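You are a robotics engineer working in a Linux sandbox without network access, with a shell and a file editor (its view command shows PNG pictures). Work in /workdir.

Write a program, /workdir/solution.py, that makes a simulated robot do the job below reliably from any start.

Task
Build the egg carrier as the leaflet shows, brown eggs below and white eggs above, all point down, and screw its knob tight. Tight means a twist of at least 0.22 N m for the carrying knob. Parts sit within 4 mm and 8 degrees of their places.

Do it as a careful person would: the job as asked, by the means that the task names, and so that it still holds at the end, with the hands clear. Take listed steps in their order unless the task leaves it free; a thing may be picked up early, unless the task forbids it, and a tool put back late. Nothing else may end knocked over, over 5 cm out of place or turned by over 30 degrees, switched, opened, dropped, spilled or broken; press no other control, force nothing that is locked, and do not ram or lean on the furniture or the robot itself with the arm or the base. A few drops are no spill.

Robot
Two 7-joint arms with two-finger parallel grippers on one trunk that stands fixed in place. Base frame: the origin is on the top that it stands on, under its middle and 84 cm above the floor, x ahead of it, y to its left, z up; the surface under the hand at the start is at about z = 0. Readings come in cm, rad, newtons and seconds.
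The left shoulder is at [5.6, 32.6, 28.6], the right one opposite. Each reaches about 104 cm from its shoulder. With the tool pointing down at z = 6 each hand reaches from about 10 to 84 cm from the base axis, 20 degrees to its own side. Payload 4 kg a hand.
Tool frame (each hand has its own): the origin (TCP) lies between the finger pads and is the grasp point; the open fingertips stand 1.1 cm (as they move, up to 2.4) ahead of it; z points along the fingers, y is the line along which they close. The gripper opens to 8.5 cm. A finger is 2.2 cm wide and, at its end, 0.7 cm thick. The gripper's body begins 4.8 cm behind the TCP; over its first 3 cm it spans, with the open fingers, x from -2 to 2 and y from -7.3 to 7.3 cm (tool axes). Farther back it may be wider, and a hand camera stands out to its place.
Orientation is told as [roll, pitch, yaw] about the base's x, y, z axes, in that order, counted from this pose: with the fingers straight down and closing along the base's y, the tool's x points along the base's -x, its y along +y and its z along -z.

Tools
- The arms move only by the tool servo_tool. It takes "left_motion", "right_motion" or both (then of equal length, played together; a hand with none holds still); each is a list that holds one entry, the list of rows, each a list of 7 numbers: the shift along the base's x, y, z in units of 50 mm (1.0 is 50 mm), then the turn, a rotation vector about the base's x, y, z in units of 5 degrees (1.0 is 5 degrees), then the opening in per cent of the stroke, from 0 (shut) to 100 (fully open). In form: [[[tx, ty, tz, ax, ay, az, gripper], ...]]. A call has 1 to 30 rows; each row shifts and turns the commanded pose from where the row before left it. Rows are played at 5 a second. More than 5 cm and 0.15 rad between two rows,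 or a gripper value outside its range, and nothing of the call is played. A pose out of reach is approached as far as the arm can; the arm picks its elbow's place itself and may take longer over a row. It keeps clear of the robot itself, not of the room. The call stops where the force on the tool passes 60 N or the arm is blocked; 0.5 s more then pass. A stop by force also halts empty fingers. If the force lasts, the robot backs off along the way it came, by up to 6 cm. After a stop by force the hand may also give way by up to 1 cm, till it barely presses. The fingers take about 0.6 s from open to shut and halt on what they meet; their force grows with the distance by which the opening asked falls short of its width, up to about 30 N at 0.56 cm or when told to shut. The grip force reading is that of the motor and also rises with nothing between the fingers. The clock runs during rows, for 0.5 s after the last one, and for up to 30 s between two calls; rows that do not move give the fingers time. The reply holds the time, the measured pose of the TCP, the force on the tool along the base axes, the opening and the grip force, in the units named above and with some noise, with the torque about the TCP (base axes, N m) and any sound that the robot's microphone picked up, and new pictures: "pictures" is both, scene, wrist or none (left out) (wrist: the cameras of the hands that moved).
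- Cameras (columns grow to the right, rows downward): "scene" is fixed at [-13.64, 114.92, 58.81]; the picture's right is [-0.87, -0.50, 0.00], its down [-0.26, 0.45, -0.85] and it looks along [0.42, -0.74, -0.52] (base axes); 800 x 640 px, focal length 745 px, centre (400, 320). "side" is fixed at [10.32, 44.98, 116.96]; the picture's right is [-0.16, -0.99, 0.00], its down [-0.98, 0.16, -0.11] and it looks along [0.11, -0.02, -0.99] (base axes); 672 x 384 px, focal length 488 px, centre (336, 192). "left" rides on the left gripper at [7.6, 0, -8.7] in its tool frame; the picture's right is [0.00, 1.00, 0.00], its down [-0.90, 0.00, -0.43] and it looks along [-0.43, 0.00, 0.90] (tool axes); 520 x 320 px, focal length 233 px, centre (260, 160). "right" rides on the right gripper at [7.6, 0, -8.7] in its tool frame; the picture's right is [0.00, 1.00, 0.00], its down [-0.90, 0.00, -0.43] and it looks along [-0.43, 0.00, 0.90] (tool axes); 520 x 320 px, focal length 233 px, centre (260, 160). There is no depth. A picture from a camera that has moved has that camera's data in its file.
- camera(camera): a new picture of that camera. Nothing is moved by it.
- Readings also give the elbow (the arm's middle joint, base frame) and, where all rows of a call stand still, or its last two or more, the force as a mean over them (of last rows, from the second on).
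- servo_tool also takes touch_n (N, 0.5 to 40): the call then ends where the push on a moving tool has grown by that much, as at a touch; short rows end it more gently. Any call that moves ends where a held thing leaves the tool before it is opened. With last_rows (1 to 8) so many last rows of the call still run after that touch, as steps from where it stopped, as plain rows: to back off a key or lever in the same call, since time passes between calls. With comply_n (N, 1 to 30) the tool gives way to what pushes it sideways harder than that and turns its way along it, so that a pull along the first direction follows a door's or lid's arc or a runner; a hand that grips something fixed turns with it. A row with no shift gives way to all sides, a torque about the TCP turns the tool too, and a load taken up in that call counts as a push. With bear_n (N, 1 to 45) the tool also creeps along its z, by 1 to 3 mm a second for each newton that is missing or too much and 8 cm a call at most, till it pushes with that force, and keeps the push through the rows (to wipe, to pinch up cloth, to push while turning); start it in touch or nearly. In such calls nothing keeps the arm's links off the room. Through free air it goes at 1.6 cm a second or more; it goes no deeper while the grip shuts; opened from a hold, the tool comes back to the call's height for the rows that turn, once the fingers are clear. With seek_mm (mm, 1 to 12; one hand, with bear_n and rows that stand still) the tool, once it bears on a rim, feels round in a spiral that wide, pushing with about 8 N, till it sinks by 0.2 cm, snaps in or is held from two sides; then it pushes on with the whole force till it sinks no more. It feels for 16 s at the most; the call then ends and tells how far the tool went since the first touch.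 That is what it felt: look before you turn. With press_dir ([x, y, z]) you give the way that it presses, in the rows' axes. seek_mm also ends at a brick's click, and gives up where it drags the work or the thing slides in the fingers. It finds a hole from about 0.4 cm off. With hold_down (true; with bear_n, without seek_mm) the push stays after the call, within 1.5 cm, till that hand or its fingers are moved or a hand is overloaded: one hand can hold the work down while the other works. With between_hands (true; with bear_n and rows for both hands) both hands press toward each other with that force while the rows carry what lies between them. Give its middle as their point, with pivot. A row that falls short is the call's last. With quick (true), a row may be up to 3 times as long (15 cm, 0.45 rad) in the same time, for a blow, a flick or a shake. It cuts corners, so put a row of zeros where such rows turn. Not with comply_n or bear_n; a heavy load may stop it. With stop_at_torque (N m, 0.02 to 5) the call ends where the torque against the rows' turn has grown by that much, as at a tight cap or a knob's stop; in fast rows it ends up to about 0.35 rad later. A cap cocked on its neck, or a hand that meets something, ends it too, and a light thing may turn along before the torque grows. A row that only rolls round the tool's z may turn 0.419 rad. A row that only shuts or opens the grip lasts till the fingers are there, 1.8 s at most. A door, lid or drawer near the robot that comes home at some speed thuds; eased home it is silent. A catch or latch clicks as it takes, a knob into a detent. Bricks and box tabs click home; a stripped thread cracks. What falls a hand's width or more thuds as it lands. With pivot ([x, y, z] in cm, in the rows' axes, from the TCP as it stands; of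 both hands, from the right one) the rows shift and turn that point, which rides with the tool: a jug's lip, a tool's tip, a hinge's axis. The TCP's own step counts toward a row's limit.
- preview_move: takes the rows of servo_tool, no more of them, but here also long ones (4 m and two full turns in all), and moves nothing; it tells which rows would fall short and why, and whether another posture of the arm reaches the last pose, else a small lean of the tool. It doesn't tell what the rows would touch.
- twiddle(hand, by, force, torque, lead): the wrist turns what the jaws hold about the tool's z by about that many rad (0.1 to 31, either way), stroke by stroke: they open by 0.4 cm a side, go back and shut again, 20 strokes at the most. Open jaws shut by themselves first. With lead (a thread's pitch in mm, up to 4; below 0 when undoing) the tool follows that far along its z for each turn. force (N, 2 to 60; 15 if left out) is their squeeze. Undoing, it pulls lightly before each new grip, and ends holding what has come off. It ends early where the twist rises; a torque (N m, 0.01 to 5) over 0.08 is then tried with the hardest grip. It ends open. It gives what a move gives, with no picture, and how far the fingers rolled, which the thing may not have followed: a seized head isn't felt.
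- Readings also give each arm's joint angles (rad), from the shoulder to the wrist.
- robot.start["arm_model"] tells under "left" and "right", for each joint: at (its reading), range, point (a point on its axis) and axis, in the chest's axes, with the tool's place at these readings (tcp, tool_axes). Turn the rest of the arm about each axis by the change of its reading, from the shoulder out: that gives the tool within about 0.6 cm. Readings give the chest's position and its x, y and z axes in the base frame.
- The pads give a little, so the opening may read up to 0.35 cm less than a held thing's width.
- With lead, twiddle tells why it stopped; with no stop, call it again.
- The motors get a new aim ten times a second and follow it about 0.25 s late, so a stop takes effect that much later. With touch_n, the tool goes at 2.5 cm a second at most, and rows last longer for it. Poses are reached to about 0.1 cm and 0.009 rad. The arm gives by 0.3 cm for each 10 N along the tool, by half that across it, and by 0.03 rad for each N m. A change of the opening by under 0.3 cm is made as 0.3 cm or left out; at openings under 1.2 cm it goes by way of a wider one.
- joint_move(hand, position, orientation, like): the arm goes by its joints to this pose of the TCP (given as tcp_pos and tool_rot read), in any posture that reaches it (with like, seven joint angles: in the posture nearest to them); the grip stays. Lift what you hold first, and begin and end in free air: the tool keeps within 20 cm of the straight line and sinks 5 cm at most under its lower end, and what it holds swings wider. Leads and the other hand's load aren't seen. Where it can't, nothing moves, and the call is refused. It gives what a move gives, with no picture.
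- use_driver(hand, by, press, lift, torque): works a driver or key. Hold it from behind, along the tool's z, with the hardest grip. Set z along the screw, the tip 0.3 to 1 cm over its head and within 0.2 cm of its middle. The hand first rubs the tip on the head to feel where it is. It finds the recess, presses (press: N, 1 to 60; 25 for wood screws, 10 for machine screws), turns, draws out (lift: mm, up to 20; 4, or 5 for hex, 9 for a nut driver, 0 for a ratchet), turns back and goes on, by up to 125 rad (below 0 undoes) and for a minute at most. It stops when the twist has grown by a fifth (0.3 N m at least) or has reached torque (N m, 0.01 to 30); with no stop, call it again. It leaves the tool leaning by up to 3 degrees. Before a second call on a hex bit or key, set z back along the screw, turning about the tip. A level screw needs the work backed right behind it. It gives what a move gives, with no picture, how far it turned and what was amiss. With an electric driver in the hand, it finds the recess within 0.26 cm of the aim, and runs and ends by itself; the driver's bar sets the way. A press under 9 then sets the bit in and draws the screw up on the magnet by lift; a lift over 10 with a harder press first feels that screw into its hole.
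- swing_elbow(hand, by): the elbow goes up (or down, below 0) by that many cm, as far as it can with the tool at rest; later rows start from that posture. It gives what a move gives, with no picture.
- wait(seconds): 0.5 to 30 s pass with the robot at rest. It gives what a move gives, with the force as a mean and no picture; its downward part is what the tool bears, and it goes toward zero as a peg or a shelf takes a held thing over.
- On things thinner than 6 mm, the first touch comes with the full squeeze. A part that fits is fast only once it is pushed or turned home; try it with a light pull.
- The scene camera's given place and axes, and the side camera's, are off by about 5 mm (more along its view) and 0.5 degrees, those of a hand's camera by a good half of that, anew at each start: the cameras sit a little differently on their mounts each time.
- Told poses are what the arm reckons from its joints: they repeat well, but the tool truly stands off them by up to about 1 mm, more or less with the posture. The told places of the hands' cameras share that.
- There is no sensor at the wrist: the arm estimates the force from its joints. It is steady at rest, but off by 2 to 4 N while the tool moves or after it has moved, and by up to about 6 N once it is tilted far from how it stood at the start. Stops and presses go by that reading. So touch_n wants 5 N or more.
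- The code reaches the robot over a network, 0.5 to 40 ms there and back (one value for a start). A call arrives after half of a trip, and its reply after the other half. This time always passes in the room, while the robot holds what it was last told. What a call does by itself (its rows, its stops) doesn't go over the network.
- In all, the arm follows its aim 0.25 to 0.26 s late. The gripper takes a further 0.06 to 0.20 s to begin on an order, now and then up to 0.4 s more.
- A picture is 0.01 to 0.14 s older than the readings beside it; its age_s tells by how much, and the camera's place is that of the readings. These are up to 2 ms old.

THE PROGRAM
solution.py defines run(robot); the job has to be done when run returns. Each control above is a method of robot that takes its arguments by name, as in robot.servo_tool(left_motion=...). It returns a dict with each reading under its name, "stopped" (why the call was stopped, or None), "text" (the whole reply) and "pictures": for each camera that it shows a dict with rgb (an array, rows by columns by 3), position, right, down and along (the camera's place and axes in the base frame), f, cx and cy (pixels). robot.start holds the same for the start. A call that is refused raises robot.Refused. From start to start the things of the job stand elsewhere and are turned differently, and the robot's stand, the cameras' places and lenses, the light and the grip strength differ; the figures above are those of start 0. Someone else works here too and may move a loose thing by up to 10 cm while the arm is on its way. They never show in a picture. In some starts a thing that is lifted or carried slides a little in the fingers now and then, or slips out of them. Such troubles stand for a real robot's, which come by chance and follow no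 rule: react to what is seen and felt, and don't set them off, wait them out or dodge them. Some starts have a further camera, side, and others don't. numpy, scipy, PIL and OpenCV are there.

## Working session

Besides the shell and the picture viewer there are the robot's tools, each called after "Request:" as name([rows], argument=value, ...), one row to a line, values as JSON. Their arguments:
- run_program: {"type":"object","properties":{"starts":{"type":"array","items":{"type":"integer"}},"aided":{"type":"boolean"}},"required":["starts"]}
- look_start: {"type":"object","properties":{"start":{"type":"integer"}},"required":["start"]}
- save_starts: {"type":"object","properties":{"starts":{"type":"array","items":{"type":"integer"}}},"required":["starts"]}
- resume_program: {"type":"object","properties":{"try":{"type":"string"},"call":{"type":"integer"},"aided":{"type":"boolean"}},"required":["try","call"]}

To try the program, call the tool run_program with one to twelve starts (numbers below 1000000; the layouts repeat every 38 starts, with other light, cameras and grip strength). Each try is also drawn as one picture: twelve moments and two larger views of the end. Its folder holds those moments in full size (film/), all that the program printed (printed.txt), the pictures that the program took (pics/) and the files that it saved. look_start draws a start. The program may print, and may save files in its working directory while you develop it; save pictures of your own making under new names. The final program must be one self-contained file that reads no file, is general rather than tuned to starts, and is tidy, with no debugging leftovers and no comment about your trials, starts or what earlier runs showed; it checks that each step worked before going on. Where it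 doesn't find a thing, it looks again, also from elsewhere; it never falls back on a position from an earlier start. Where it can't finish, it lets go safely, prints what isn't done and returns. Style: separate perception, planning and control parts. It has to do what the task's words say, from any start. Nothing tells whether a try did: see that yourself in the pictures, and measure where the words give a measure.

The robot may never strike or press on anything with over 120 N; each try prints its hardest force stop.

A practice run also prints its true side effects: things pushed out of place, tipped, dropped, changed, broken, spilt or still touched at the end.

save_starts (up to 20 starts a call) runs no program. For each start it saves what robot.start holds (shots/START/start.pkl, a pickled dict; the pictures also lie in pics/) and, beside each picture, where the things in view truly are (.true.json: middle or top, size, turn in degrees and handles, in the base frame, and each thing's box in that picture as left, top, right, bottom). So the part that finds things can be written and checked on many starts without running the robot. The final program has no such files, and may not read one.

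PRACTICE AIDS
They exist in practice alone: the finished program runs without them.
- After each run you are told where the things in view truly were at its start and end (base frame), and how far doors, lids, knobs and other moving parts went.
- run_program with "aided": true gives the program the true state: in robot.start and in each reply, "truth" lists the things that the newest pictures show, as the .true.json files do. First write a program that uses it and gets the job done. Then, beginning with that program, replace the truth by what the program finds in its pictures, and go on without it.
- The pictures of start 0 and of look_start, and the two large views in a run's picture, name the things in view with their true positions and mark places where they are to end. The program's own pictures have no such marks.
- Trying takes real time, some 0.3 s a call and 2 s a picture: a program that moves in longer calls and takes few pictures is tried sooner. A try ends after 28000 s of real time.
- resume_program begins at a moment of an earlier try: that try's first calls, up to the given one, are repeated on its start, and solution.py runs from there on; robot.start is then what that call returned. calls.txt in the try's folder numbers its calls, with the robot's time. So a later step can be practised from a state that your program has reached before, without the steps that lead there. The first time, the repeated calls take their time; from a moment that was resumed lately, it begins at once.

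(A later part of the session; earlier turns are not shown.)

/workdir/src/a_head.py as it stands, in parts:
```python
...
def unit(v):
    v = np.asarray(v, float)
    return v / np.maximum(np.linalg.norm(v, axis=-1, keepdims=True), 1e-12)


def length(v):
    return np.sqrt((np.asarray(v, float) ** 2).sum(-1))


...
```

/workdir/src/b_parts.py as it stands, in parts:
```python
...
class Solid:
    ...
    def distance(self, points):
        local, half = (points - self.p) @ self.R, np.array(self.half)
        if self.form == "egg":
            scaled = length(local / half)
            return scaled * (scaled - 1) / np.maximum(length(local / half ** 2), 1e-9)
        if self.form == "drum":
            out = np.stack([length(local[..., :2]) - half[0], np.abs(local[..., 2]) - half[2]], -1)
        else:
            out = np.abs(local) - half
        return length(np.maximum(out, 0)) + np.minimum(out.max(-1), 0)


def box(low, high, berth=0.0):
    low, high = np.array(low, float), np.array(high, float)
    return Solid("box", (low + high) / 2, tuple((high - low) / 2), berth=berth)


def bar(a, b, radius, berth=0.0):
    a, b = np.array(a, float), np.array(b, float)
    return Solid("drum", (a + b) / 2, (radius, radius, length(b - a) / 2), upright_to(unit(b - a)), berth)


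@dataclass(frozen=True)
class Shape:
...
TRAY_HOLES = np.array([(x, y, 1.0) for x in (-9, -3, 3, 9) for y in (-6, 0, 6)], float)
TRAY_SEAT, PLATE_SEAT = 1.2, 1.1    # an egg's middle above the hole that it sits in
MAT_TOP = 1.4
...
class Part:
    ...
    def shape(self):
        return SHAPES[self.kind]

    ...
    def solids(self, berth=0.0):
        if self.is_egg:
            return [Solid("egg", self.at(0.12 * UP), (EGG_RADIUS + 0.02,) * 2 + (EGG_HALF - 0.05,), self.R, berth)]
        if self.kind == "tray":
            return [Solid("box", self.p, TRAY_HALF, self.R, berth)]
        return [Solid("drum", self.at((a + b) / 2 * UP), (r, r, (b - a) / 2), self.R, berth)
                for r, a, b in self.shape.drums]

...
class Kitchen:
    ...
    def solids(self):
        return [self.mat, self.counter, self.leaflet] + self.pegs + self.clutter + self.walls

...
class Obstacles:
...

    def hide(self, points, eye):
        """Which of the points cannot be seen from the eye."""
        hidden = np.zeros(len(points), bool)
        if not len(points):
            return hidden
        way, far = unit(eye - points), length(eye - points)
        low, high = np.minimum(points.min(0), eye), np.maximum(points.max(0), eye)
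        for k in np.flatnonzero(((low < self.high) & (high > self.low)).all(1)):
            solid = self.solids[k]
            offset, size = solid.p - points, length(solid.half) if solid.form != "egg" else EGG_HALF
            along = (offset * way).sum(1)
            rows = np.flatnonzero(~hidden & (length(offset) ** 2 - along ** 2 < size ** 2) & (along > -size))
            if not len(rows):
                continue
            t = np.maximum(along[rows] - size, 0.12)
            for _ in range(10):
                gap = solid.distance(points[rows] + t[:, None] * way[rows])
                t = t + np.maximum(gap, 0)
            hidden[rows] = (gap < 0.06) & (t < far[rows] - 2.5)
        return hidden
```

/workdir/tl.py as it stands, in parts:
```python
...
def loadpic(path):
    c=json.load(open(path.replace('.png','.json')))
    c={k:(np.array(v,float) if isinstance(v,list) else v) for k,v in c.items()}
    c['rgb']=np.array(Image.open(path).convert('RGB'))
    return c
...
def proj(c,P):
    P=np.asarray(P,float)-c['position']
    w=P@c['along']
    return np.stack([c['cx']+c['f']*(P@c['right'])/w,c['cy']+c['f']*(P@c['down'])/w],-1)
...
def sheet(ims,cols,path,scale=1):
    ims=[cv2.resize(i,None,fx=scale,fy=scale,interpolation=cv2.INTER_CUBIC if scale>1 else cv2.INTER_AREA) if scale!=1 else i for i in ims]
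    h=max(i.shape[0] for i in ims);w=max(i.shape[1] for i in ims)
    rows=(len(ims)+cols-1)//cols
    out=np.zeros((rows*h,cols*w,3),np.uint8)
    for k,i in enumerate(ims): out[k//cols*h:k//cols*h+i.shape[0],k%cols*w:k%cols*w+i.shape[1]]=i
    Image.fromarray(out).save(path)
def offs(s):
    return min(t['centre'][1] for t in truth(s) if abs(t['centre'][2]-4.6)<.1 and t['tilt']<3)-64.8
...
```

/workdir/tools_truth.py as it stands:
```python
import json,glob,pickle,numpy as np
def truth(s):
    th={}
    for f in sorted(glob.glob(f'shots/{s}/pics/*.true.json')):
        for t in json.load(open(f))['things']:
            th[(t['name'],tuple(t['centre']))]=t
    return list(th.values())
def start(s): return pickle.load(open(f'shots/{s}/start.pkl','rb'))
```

View /workdir/view/a.png

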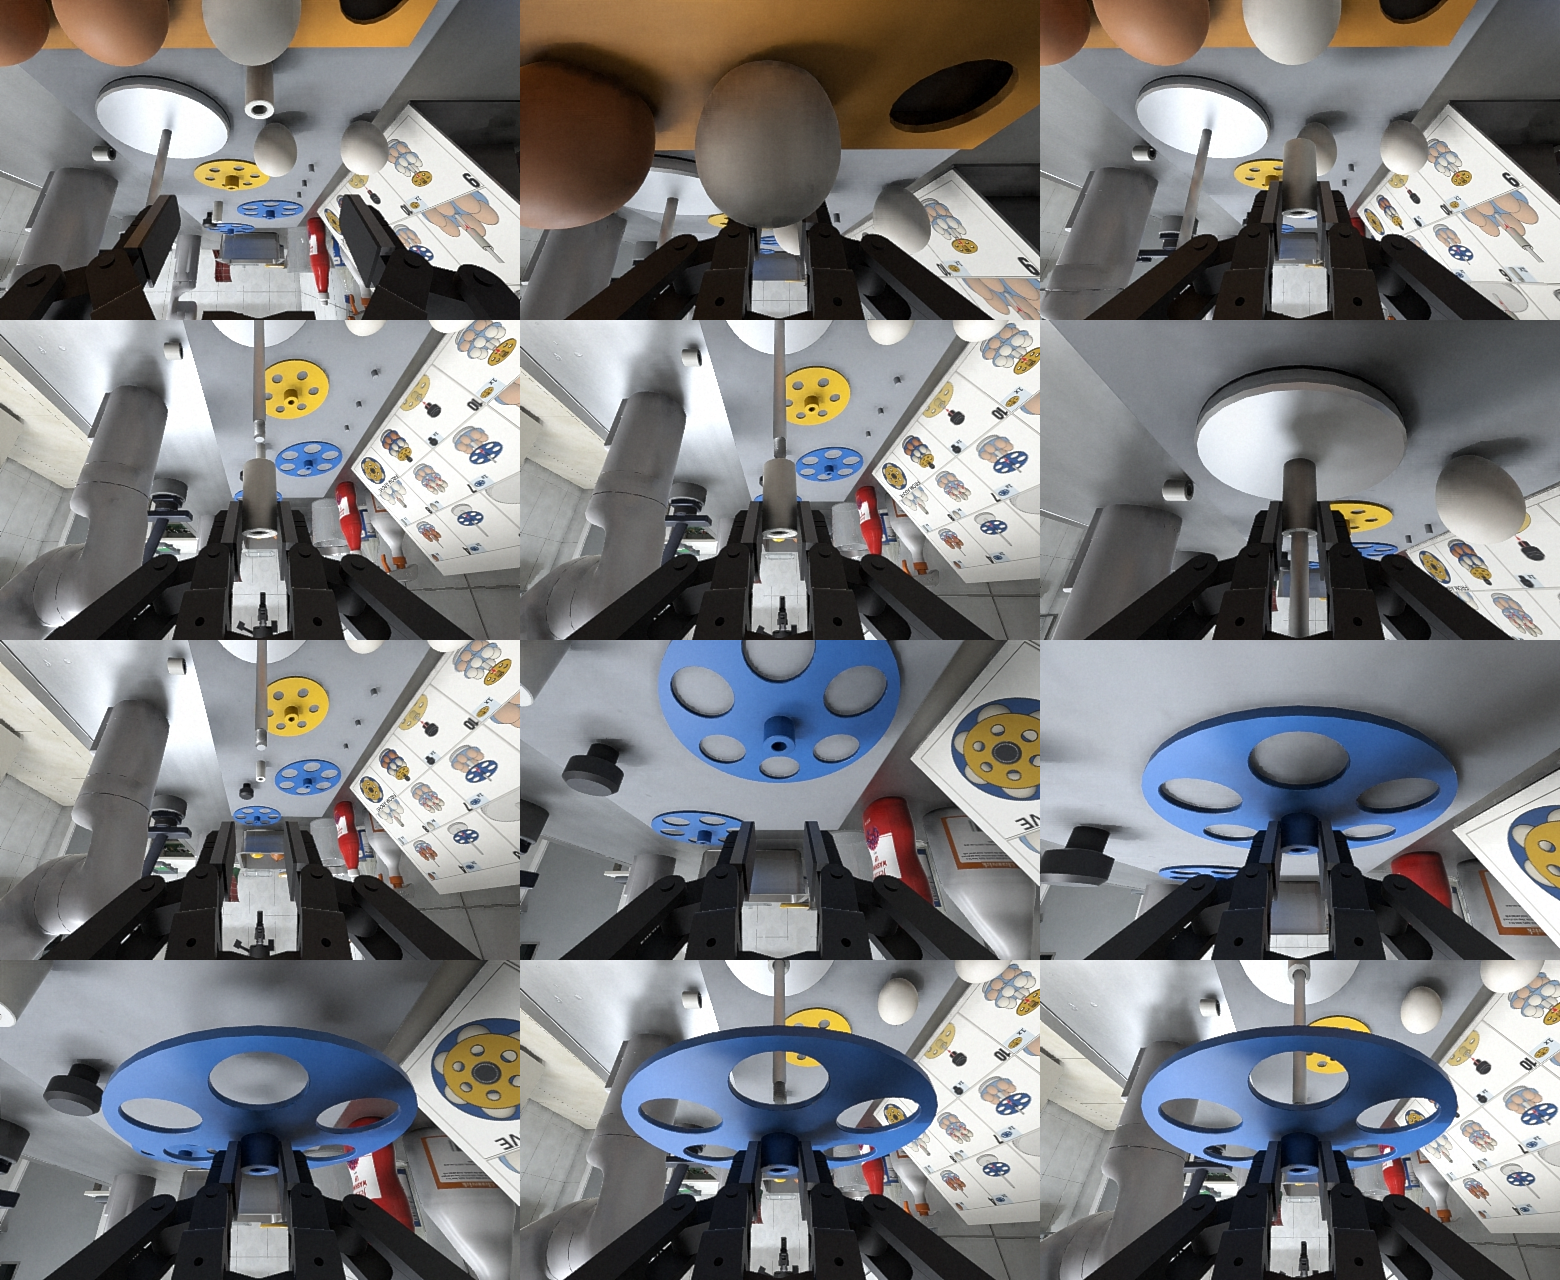

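View /workdir/view/b.png

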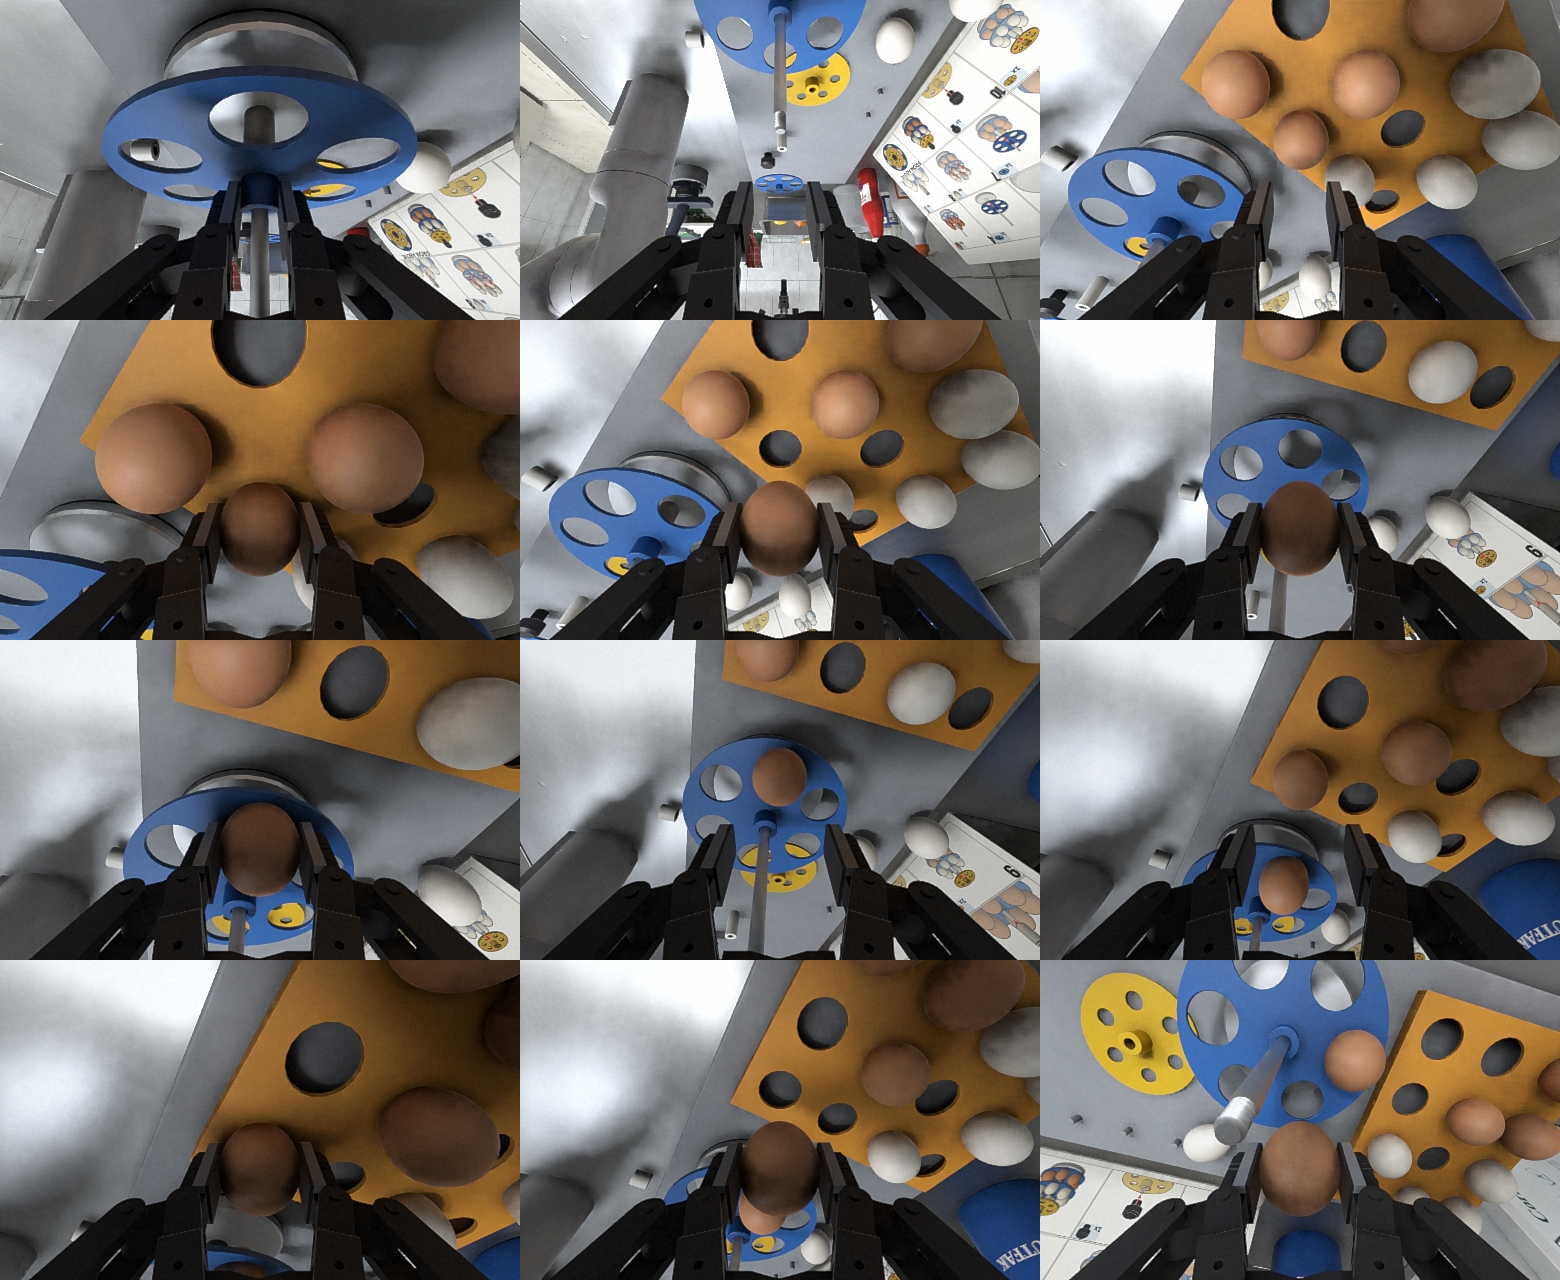

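View /workdir/view/c.png

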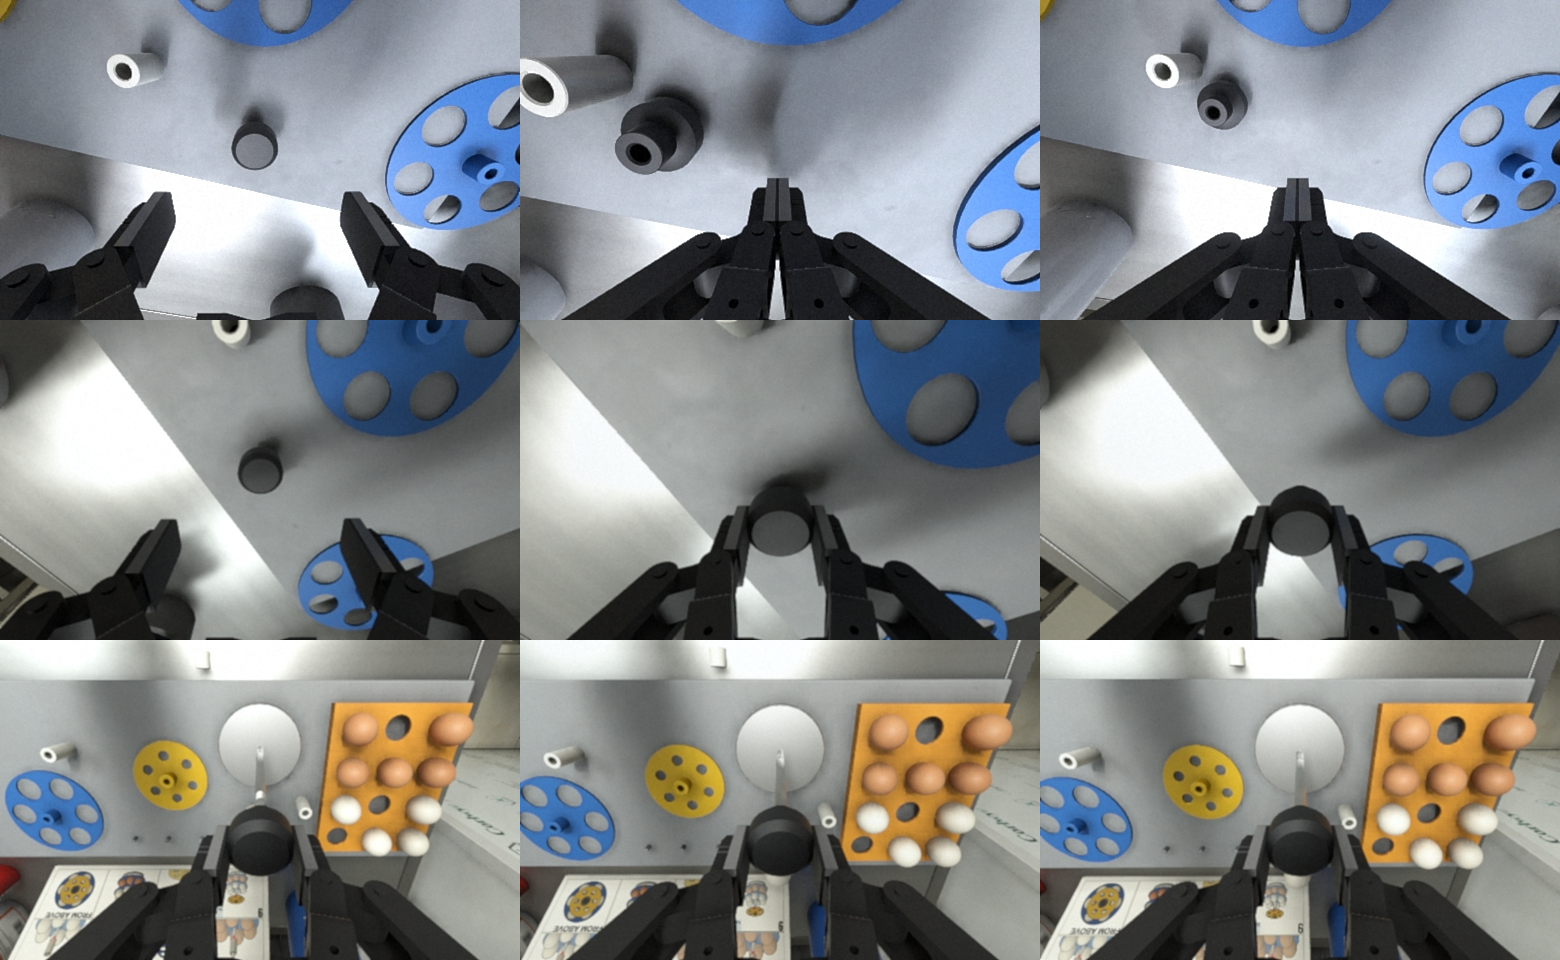

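```bash
cd /workdir && head -40 runs/011_start38/printed.txt | cut -c1-260; cat runs/011_start38/calls.txt | cut -c1-160 | head -24; tail -5 runs/011_start38/printed.txt | cut -c1-600; python -c "
from tl import *
ims=[]
for f in ['000_scene','012_scene','024_scene']:
    c=loadpic('runs/011_start38/pics/'+f+'.png');u,v=proj(c,[23.7,15,3]).astype(int);ims.append(c['rgb'][v-70:v+50,u-80:u+70])
sheet(ims,3,'view/a.png',3.4)
"; ls runs/011_start38/film
```

```text
best 0 hand 3.0 arm 3.0 slack 0.46 [ 1.383 -0.55   0.912  2.072  0.43   1.442  2.533]
route 2
jm         t=1.5 p=[31.98  4.06 35.6 ] err=[-0.027 -0.018 -0.03 ] [ 0.001 -0.003  0.005] F=[1.3, 0.0, -0.4] T=[0.11, 0.07, 0.23] w=8.52 g=0.1 stop=None
     JM 1.5 [0.11, -0.08, -0.02, -0.16, 0.01, 0.24, 0.01] 10.5 dq 0.05
jm         t=4.6 p=[ 27.99 -36.06  29.95] err=[-0.01 -0.06 -0.05] [ 0.    -0.002  0.003] F=[1.8, 1.0, 0.3] T=[0.02, 0.11, 0.44] w=8.52 g=0.1 stop=None
     JM 3.1 [0.47, -0.89, 0.98, 0.78, 0.4, -0.07, 0.24] 40.6 dq 0.0
best 13 hand 1.92 arm 3.0 slack 0.13 [ 0.061  0.391 -0.98   2.311  0.531  0.676 -1.696]
heading 195
route 3
jm         t=7.4 p=[ 5.62 53.14 35.03] err=[-0.049 -0.002  0.024] [ 0.001 -0.002  0.002] F=[0.5, -1.1, -2.0] T=[-0.03, 0.09, -0.23] w=8.52 g=0.0 stop=None
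     JM 7.4 [0.26, -0.45, -0.29, 0.57, 0.63, 0.36, 0.4] 29.9 dq 0.04
jm         t=10.6 p=[21.54 18.82 23.32] err=[-0.04  -0.041 -0.006] [-0.001  0.003  0.001] F=[0.2, -0.9, -1.9] T=[0.02, 0.05, 0.16] w=8.52 g=0.0 stop=None
     JM 3.2 [0.48, -0.1, -1.01, 0.2, -0.52, -0.6, -0.06] 39.6 dq 0.03
jm         t=12.9 p=[23.67 13.03 12.41] err=[-0.03  -0.03  -0.011] [ 0.005 -0.001 -0.005] F=[0.4, 1.0, -0.8] T=[-0.19, 0.12, 0.19] w=8.52 g=0.1 stop=None
     JM 2.3 [0.26, 0.51, -0.09, 0.13, 0.57, -0.42, -0.26] 12.5 dq 0.02
grip 5.05  t=14.0 p=[23.68 13.04 12.41] err=[-0.02  -0.02  -0.011] [ 0.005 -0.001 -0.003] F=[0.5, 1.0, -0.9] T=[-0.18, 0.13, 0.2] w=5.04 g=0.0 stop=None
go         t=15.1 p=[23.71 13.06  6.39] err=[ 0.01   0.    -0.031] [ 0.005 -0.001 -0.002] F=[0.7, 0.7, -0.9] T=[-0.27, 0.04, 0.37] w=5.09 g=0.1 stop=None
go         t=16.0 p=[23.67 13.11  5.39] err=[-0.03   0.05  -0.031] [ 0.001 -0.002 -0.001] F=[2.0, -0.1, -0.4] T=[-0.03, 0.2, 0.23] w=5.04 g=0.0 stop=None
grip 0.00  t=17.6 p=[23.67 13.11  5.4 ] err=[-0.03   0.05  -0.021] [ 0.001 -0.002 -0.003] F=[2.0, -0.1, -0.4] T=[-0.04, 0.21, 0.24] w=0.0 g=36.5 stop=None
go         t=19.1 p=[23.66 13.03 12.41] err=[-0.04  -0.03  -0.011] [ 0.001 -0.003 -0.003] F=[0.2, 1.5, -1.6] T=[-0.27, -0.03, 0.07] w=0.0 g=36.6 stop=None
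best 8 hand 1.67 arm 3.0 slack 0.45 [-0.725 -0.029  0.003  1.98   0.     1.19  -1.629]
heading 120
route 3
jm         t=21.3 p=[32.25 29.76 26.23] err=[0.04  0.003 0.009] [ 0.001 -0.    -0.   ] F=[0.6, -2.0, -1.1] T=[0.18, 0.02, -0.01] w=0.0 g=35.8 stop=None
     JM 2.2 [-0.47, -0.39, 0.32, -0.29, -0.39, 0.49, 0.2] 23.3 dq 0.02
jm         t=23.4 p=[25.1  49.11 33.58] err=[-0.072  0.026  0.001] [-0.001 -0.001  0.001] F=[0.9, -0.9, -0.8] T=[-0.03, 0.03, -0.1] w=0.0 g=35.8 stop=None
     JM 2.1 [-0.35, -0.13, 0.57, -0.13, -0.11, 0.23, -0.06] 21.9 dq 0.07
jm         t=24.7 p=[26.97 51.55 27.99] err=[-0.03   0.05  -0.031] [-0.005  0.002 -0.002] F=[-0.2, -0.1, 0.5] T=[-0.16, -0.18, 0.18] w=0.0 g=36.3 stop=None
     JM 1.3 [0.07, 0.11, 0.11, 0.09, -0.01, -0.2, -0.1] 6.3 dq 0.09
go         t=26.0 p=[26.97 51.46 25.46] err=[-0.03  -0.04  -0.061] [-0.005  0.002 -0.004] F=[0.3, 0.2, 0.0] T=[-0.28, 0.01, 0.28] w=0.0 g=36.4 stop=None
enter      t=30.0 p=[27.05 51.51 23.39] err=[0.05  0.01  0.369] [-0.004  0.001 -0.002] F=[-1.0, -0.6, 0.2] T=[-0.07, 0.0, 0.14] w=0.0 g=36.4 stop=stopped in row 17 (left hand): the force on the tool changed by as much as was asked; the commanded pose now lies 
       stopped in row 17 (left hand): the force on the tool changed by as much as was asked; the commanded pose now lies on the row's line, as far along as the tool got
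twiddle    t=32.1 p=[27.05 51.5  23.39] err=[0. 0. 0.] [0. 0. 0.] F=[-0.5, -0.6, -0.1] T=[-0.05, -0.01, 0.14] w=0.0 g=36.3 stop=the jaws are shut, and hold nothing
       fingers rolled: 0.0 | strokes: 0 | stopped: the jaws are shut, and hold nothing
nt angles: [-0.808, 0.031, -0.082, 2.084, 0.0, 1.028, -1.628]
left_elbow: [6.51, 34.32, 70.59]
right_tcp_pos: [28.0, -36.03, 29.98]
right_tool_rot: [-0.002, -0.003, 0.002]
right_force: [1.9, 1.0, 0.2]
right_mean force: [1.87, 0.97, 0.2]
1 1.5 s joint_move
2 4.6 s joint_move
3 7.4 s joint_move
4 10.6 s joint_move
5 12.9 s joint_move
6 12.9 s camera
7 14.0 s servo_tool
8 15.1 s servo_tool
9 16.0 s servo_tool
10 16.0 s camera
11 17.6 s servo_tool
12 17.6 s camera
13 19.1 s servo_tool
14 19.1 s camera
15 21.3 s joint_move
16 23.4 s joint_move
17 24.7 s joint_move
18 24.7 s camera
19 26.0 s servo_tool
20 26.0 s camera
21 26.0 s camera
22 30.0 s servo_tool
23 30.0 s camera
24 30.1 s camera
chest axes: [[1.0, 0.0, 0.0], [0.0, 1.0, 0.0], [0.0, 0.0, 1.0]]
fingers rolled: 0.0
strokes: 0
stopped: the jaws are shut, and hold nothing
go         t=41.2 p=[26.99 51.48 27.38] err=[-0.06 -0.02 -0.01] [ 0.001 -0.001  0.   ] F=[-0.9, -0.5, -0.4] T=[-0.16, -0.07, -0.03] w=0.0 g=35.4 stop=None
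00_0s.png
01_7s.png
02_13s.png
03_16s.png
04_21s.png
05_26s.png
06_32s.png
07_34s.png
08_36s.png
09_38s.png
10_40s.png
11_41s.png
```

View /workdir/view/a.png

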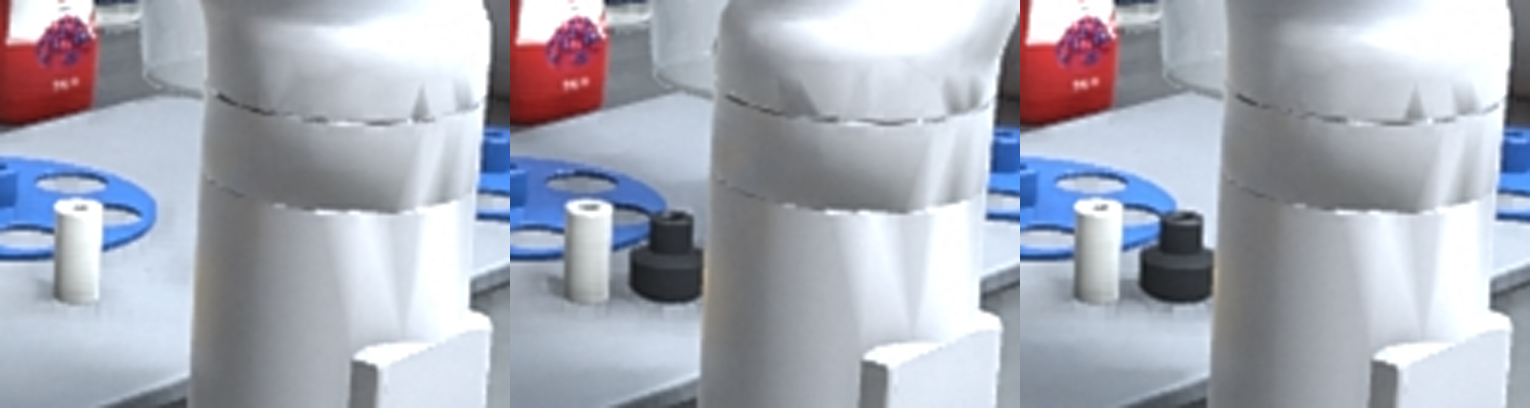

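```bash
cd /workdir && cat > col_t.py <<'E'
from tl import *
import collections
np.set_printoptions(precision=2,suppress=True,linewidth=170)
D=collections.defaultdict(list);T=collections.defaultdict(list)
for s in range(39):
    st=start(s);tr=truth(s)
    for t in tr:
        if t['tilt']>3: T[t['name']].append((s,t['centre'],round(t['tilt'],1),t['yaw']))
    for name,c in st['pictures'].items():
        if name=='side': continue
        c={k:(np.array(v) if k!='rgb' else v) for k,v in c.items()}
        hsv=cv2.cvtColor(cv2.GaussianBlur(c['rgb'].astype(np.float32)/255,(0,0),.8),cv2.COLOR_RGB2HSV)
        f=glob.glob(f'shots/{s}/pics/*{name}.true.json')
        things=json.load(open(f[0]))['things']
        pts=[(t['name'],np.array(t['centre'])+([0,0,.8] if 'plate' not in t['name'] else [2.5,0,-.7])) for t in things]
        o=offs(s);pts+=[('tray',np.array([21.6,67.8+o,3.4])),('mat',np.array([19.5,58+o,1.4]))]
        for n,p in pts:
            u,v=proj(c,p).astype(int)
            if 0<=u<hsv.shape[1] and 0<=v<(hsv.shape[0] if name=='scene' else 190): D[n].append(hsv[v,u])
for n,v in D.items():
    v=np.array(v);print(n,len(v));print(np.percentile(v,[2,10,50,90,98],axis=0).T)
for n,v in T.items():
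    print(n)
    for x in v: print('  ',x)
E
python col_t.py
```

```text
short spacer 83
[[ 22.68  31.57  48.18 199.38 224.6 ]
 [  0.02   0.02   0.06   0.15   0.22]
 [  0.21   0.31   0.5    0.78   0.91]]
egg plate 151
[[ 25.35 210.28 215.51 217.73 224.2 ]
 [  0.02   0.09   0.6    0.67   0.69]
 [  0.33   0.46   0.63   0.76   0.88]]
brown egg 427
[[22.02 22.67 24.5  26.58 28.66]
 [ 0.35  0.42  0.48  0.56  0.62]
 [ 0.36  0.46  0.68  0.9   0.98]]
long spacer 82
[[ 23.69  30.7   49.29 180.77 230.72]
 [  0.01   0.02   0.05   0.13   0.19]
 [  0.21   0.37   0.59   0.88   0.96]]
white egg 342
[[ 27.44  30.2   39.61  69.7  158.75]
 [  0.     0.03   0.1    0.2    0.28]
 [  0.41   0.49   0.74   0.99   1.  ]]
tray 74
[[30.25 31.07 33.17 34.32 35.86]
 [ 0.63  0.66  0.7   0.74  0.76]
 [ 0.49  0.58  0.74  0.91  0.99]]
mat 68
[[ 17.75  34.44 199.68 275.31 337.89]
 [  0.01   0.01   0.04   0.1    0.12]
 [  0.29   0.38   0.59   0.7    0.73]]
short spacer
   (0, [15.6, 43.9, 1.0], 90, -92.0)
   (9, [15.9, 56.8, 1.0], 90, 94.0)
   (10, [15.9, 16.7, 1.0], 90, -93.0)
   (38, [15.6, 43.9, 1.0], 90, -92.0)
brown egg
   (0, [9.3, 72.6, 2.3], 114, 95.0)
   (7, [12.4, 72.1, 2.2], 93, 104.0)
   (17, [3.6, 44.1, 2.1], 81, -101.0)
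   (19, [6.6, 53.8, 2.3], 114, 53.0)
   (20, [8.5, 47.7, 2.1], 79, -147.0)
   (27, [12.6, 69.8, 2.2], 92, 94.0)
   (27, [7.2, 80.6, 2.3], 113, -140.0)
   (27, [11.7, 57.5, 2.1], 84, 44.0)
   (29, [12.6, 28.8, 2.1], 85, 76.0)
   (37, [9.0, 64.8, 2.3], 109, -135.0)
   (38, [9.3, 72.6, 2.3], 114, 95.0)
egg plate
   (1, [17.3, 2.1, 2.4], 10, -52.0)
   (2, [28.3, -37.5, 2.4], 10, 98.0)
   (8, [32.2, -7.6, 2.4], 10, 65.0)
   (14, [17.3, 10.1, 2.4], 10, 36.0)
   (17, [17.7, -12.3, 2.5], 10, 149.0)
   (26, [17.7, 11.9, 2.5], 10, -178.0)
   (32, [25.6, -17.7, 2.4], 10, 10.0)
   (37, [29.3, -7.2, 2.5], 10, -90.0)
white egg
   (1, [54.5, 49.1, 2.1], 76, 156.0)
   (2, [59.3, 43.0, 2.3], 114, 127.0)
   (3, [53.8, 95.8, 2.2], 93, 63.0)
   (7, [53.6, 67.5, 2.3], 114, 118.0)
   (12, [53.0, 51.7, 2.1], 89, -84.0)
   (20, [55.0, 67.4, 2.3], 113, -83.0)
   (23, [9.5, 53.8, 2.2], 96, 19.0)
   (29, [57.1, 54.3, 2.3], 114, 170.0)
   (35, [52.6, 51.5, 2.1], 85, -69.0)
   (36, [52.8, 54.2, 2.1], 82, 119.0)
long spacer
   (10, [50.0, 20.2, 2.3], 48, -173.0)
   (25, [15.8, 41.6, 1.0], 90, 90.0)
   (32, [14.7, 26.1, 1.0], 90, -80.0)
```

```bash
cd /workdir && python - <<'E'
s=open('src/b_parts.py').read()
s=s.replace('''        return length(np.maximum(out, 0)) + np.minimum(out.max(-1), 0)

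''','''        return length(np.maximum(out, 0)) + np.minimum(out.max(-1), 0)

    def chord(self, points, eye):
        """How much of the line from each point to the eye runs inside."""
        start, way = (points - self.p) @ self.R / self.half, (eye - points) @ self.R / self.half
        enter, leave = 0.0, 1.0
        for axes in {"box": ([0], [1], [2]), "drum": ([0, 1], [2]), "egg": ([0, 1, 2],)}[self.form]:
            a = (way[..., axes] ** 2).sum(-1) + 1e-12
            b = (start[..., axes] * way[..., axes]).sum(-1)
            root = np.sqrt(np.maximum(b * b - a * ((start[..., axes] ** 2).sum(-1) - 1), 0))
            enter, leave = np.maximum(enter, (-b - root) / a), np.minimum(leave, (root - b) / a)
        return np.maximum(leave - enter, 0) * length(eye - points)

''',1)
i=s.index('    def hide(self')
s=s[:i]+'''    def hide(self, points, eye):
        """Which of the points cannot be seen from the eye."""
        hidden = np.zeros(len(points), bool)
        if len(points) and self.solids:
            middle = points.mean(0)
            way, spread = unit(eye - middle), length(points - middle).max()
            offset, size = (self.low + self.high) / 2 - middle, length(self.high - self.low) / 2 + spread
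            along = np.clip(offset @ way, 0, length(eye - middle))
            for k in np.flatnonzero(length(offset - along[:, None] * way) < size):
                hidden |= self.solids[k].chord(points, eye) > 0.35
        return hidden
'''
s=s.replace('TRAY_SEAT, PLATE_SEAT = 1.2, 1.1    #','EGG_SEAT = 1.2                      #')
open('src/b_parts.py','w').write(s)
E
cat meas1.py | head -40; cat meas2.py | head -50
```

```text
from meas import *
pics=[loadpic(f'runs/004_start0/pics/{k:03d}_left.png') for k in (0,5,9,15,18,21,25,29)]+[loadpic(f'runs/003_start0/pics/{k:03d}_left.png') for k in (25,)]
print('lid',onz(pics[2],520-380,320-221,1.8),onz(pics[2],520-413,320-222,1.8),'sp2',tri([(pics[7],520-168,320-265),(pics[8],520-222,320-279)]))
def model(x,c,i,eyes):
    P=[];T=[];E=[]
    def add(p,R,f):
        e=eyes[len(E)] if eyes else (c['position']-p)@R
        E.append(e)
        for a,b in f(e): P.append(a@R.T+p);T.append(b@R.T)
    def plate(d):
        return lambda e:[cyl(e,d[0],0,d[1],n=60)]+[cyl(e,d[3],0,d[1],h[:2],n=20,hole=True) for h in circle(d[2],0,6)]
    add(np.r_[x['pl'][:2],x['z']],spin(x['pl'][2]),plate(x['pd']))
    add(np.r_[x['li'][:2],x['z']],spin(x['li'][2]),plate(x['ld']))
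    add(np.r_[x['li'][:2],x['z']],np.eye(3),lambda e:[cyl(e,x['lh'][0],0,x['lh'][1],only='top'),cyl(e,x['lh'][2],0,x['lh'][1],only='top',n=16)])
    add(np.r_[x['pl'][:2],x['z']],np.eye(3),lambda e:[cyl(e,x['ph'][0],0,x['ph'][1],only='top'),cyl(e,x['ph'][2],0,x['ph'][1],only='top',n=16)])
    for k in ('s1','s2'):
        add(np.r_[x[k][:2],x['z']],np.eye(3),lambda e:[cyl(e,x[k][2],0,x[k][3],only='top',n=24),cyl(e,x[k][4],0,x[k][3],only='top',n=16)])
    for k in ('e1','e2'):
        add(np.r_[x[k],x['ez']],np.eye(3),lambda e:[eggline(e,*x['ed'])])
    add(np.r_[x['b'][:2],x['z']],np.eye(3),lambda e:[cyl(e,x['b'][2],0,x['b'][3],only='top',n=60)])
    return np.vstack(P),np.vstack(T),E
x0=dict(m=np.zeros(6),z=1.4,pl=[38.5,16.5,90],pd=[7.8,.4,5.3,1.85],li=[32,36.4,0],ld=[5.8,.4,3.7,.8],lh=[1.2,2,.52],ph=[1.2,2.2,.52],s1=[36.3,58.5,1,4.2,.52],s2=[27.1,21.3,1,4.2,.52],e1=[46.4,51.1],e2=[37.8,50.8],ez=4.25,ed=[2.85,2.15,.1,0],b=[26.5,51,6,1])
pr=dict(m=[.3]*3+[.006]*3,z=.03,pl=[.05,.05,3],pd=.3,li=[1,1,10],ld=.5,lh=.3,ph=.3,s1=[.05,.05,.2,.4,.2],s2=[1,1,.2,.5,.2],e1=.05,e2=.05,ez=.1,ed=[.1,.1,.1,.05],b=.5)
a=onz(pics[2],520-380,320-221,1.8);h=onz(pics[2],520-413,320-222,1.8)
hs=np.array([onz(pics[2],520-u/1.2+520,320-v/1.2,1.8) for u,v in ((1061,218),(1106,236),(1121,273),(1094,300),(1053,282),(1041,246))]);print(hs,hs.mean(0),length(hs-hs.mean(0)))
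x0['li']=[*hs.mean(0)[:2],np.degrees(np.arctan2(*(hs[0]-hs.mean(0))[1::-1]))];x0['ld'][2]=length(hs-hs.mean(0)).mean()
x0['s2'][:2]=tri([(pics[7],520-168,320-265),(pics[8],520-222,320-279)])[:2]
for i in range(len(pics)): x0['d%d'%i]=np.zeros(6);pr['d%d'%i]=[.04]*3+[.001]*3
x=solve(pics,model,x0,pr,its=(9,7,6,4,3,2.5,2,2),draw='view/a.png')
print('-----')
x['z']=1.4;pr['z']=.001;x['ph'][1]=2.2;pr['ph']=[.3,.002,.3];x['pd'][1]=.35;x['ld'][1]=.35;x['lh'][1]=2.2;x['s1'][2:]=[1,4.2,.5];x['s2'][3]=4.2;x['ez']=4.25;pr['ez']=.002;x['ed']=np.array([2.85,2.15,.1,0]);pr['ed']=[.002,.1,.1,.05];x['b'][3]=.9
pr['s1']=[.05,.05,.01,.4,.01]
x['m'][:3]+=[0,-.15,-.3]
x=solve(pics,model,x,pr,its=(4,3,2.5,2,2),draw='view/a.png')
from meas import *
pics=[loadpic(f'runs/004_start0/pics/{k:03d}_left.png') for k in (0,5,9,15,18,21,25,29)]+[loadpic(f'runs/003_start0/pics/{k:03d}_left.png') for k in (25,29,31,36)]
m=np.array([0.02,0.061,-0.27,-0.002,-0.001,0.001])
C=[cam(c,m) for c in pics]
def U(i,u,v,s=1.2): return (C[i],(u%624)/s,(v%384)/s)
print('pegs',tri([U(2,1364,228),U(5,1628,508),U(8,1644,968)]),tri([U(2,1420,227),U(5,1684,496),U(8,1692,967)]),tri([U(2,1474,227),U(5,1727,489),U(8,1741,967)]))
print('mat far',onz(*U(8,1700,996),1.4),onz(*U(8,1372,996),1.4),'near',onz(*U(1,900,28),1.4),onz(*U(1,1241,27),1.4))
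print('knob',tri([U(0,93,22),U(8,1499,776)]))
def line(a,b,n=20):
    t=np.linspace(.05,.95,n)[:,None];return np.array(a)+(np.array(b)-a)*t,np.tile(unit(np.array(b)-a),(n,1))
def model(x,c,i,eyes):
    P=[];T=[];E=[]
    def add(p,R,f):
        e=eyes[len(E)] if eyes else (c['position']-p)@R
        E.append(e)
        for a,b in f(e): P.append(a@R.T+p);T.append(b@R.T)
    add(np.r_[x['b'][:2],1.4],np.eye(3),lambda e:[cyl(e,x['b'][2],0,x['b'][3],only='top',n=60)])
    def rod(e):
        P,T=cyl(e,x['rod'][0],1.5,17,n=4);return [(P[4:],T[4:])]
    add(np.r_[x['b'][:2],1.4],np.eye(3),rod)
    add(np.r_[x['b'][:2],1.4],np.eye(3),lambda e:[cyl(e,x['rod'][1],0,x['rod'][2],only='top',n=20)])
    a,b,h,r=x['t']
    add(np.array([33,70.8,1.4]),np.eye(3),lambda e:[line([-a,-b,h],[a,-b,h]),line([-a,-b,h],[-a,b,h]),line([a,-b,h],[a,b,h])]+[cyl(e,r,0,h,cc,only='top',n=20) for cc in ((-9,0),(3,0),(9,-6))])
    for xy in ((-9,-6),(-3,-6),(3,-6),(-9,6),(-3,0)):
        def eg(e):
            P,T=eggline(e,2.85,*x['ed']);k=(P[:,2]>-.8) if not eyes else eyes[-1].get(xy);E2[xy]=k;return [(P[k],T[k])]
        if xy==(-9,-6):E2={}
        add(np.array([33+xy[0],70.8+xy[1],x['ez']]),np.eye(3),eg)
    return np.vstack(P),np.vstack(T),E+[E2]
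print('rodtop',tri([(C[1],520-252,320-153),(C[2],520-245,320-248),(C[9],520-(1240-832)/1.6,320-319/1.6),(C[10],520-409/1.6,320-(841-512)/1.6)]))
print('tray',tri([U(1,1042,58),(C[9],520-(1116-832)/1.6,320-456/1.6),(C[10],520-281/1.6,320-(939-512)/1.6),U(0,466,-1+0)][:3]))
use=[0,1,2,3,9,10,11];pics=[pics[i] for i in use]
x0=dict(m=m,b=[26.9,51.45,6,1],rod=[.45,.3,20],t=[12.3,9.3,2,1.9],ed=[2.15,.11,0],ez=4.6)
pr=dict(m=[.02]*3+[.001]*3,b=.5,rod=[.1,.1,.5],t=.5,ed=[.1,.1,.05],ez=.05)
x0['rod'][2]=tri([(C[1],520-252,320-153),(C[2],520-245,320-248),(C[9],520-(1240-832)/1.6,320-319/1.6),(C[10],520-409/1.6,320-(841-512)/1.6)])[2]-1.4
for i in range(len(pics)): x0['d%d'%i]=np.zeros(6);pr['d%d'%i]=[.03]*3+[.001]*3
x=solve(pics,model,x0,pr,its=(5,4,3,2.5,2,2),draw='view/a.png')
r=loadpic('runs/004_start0/pics/039_right.png');r2=loadpic('runs/004_start0/pics/041_right.png')
k=tri([U(0,93,22),U(8,1499,776)])
def K(u,v): # crop coords of the knob zoom
    d=ray(r,520-(171+(u-1152)/4.8),320-(160+(v-384)/4.8));n=unit((k-r['position'])*[1,1,0]);return r['position']+d*((k-r['position'])@n)/(d@n)
for u,v in ((1225,490),(1466,490),(1225,580),(1464,580),(1280,610),(1407,610),(1277,695),(1406,695),(1262,462),(1432,462)): print(K(u,v))
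```

```bash
cd /workdir && python -c "
from tl import *
def crop(f,u,v,w,h,s): return cv2.resize(loadpic(f)['rgb'][v:v+h,u:u+w],None,fx=s,fy=s,interpolation=cv2.INTER_CUBIC)
g=lambda im:(255*(im/255.)**.6).astype(np.uint8)
fs=sorted(glob.glob('runs/009_start0/pics/*left.png'))
ims=[g(crop('runs/011_start38/pics/014_left.png',80,80,120,100,4)),g(crop(fs[9],0,170,120,100,4)),g(crop(fs[10],0,90,120,100,4)),crop(fs[6],140,30,240,200,2),crop(fs[4],230,80,60,50,8),crop(fs[24],160,120,90,75,5.33)]
sheet(ims,3,'view/a.png')"

```

```text
(no output)
```

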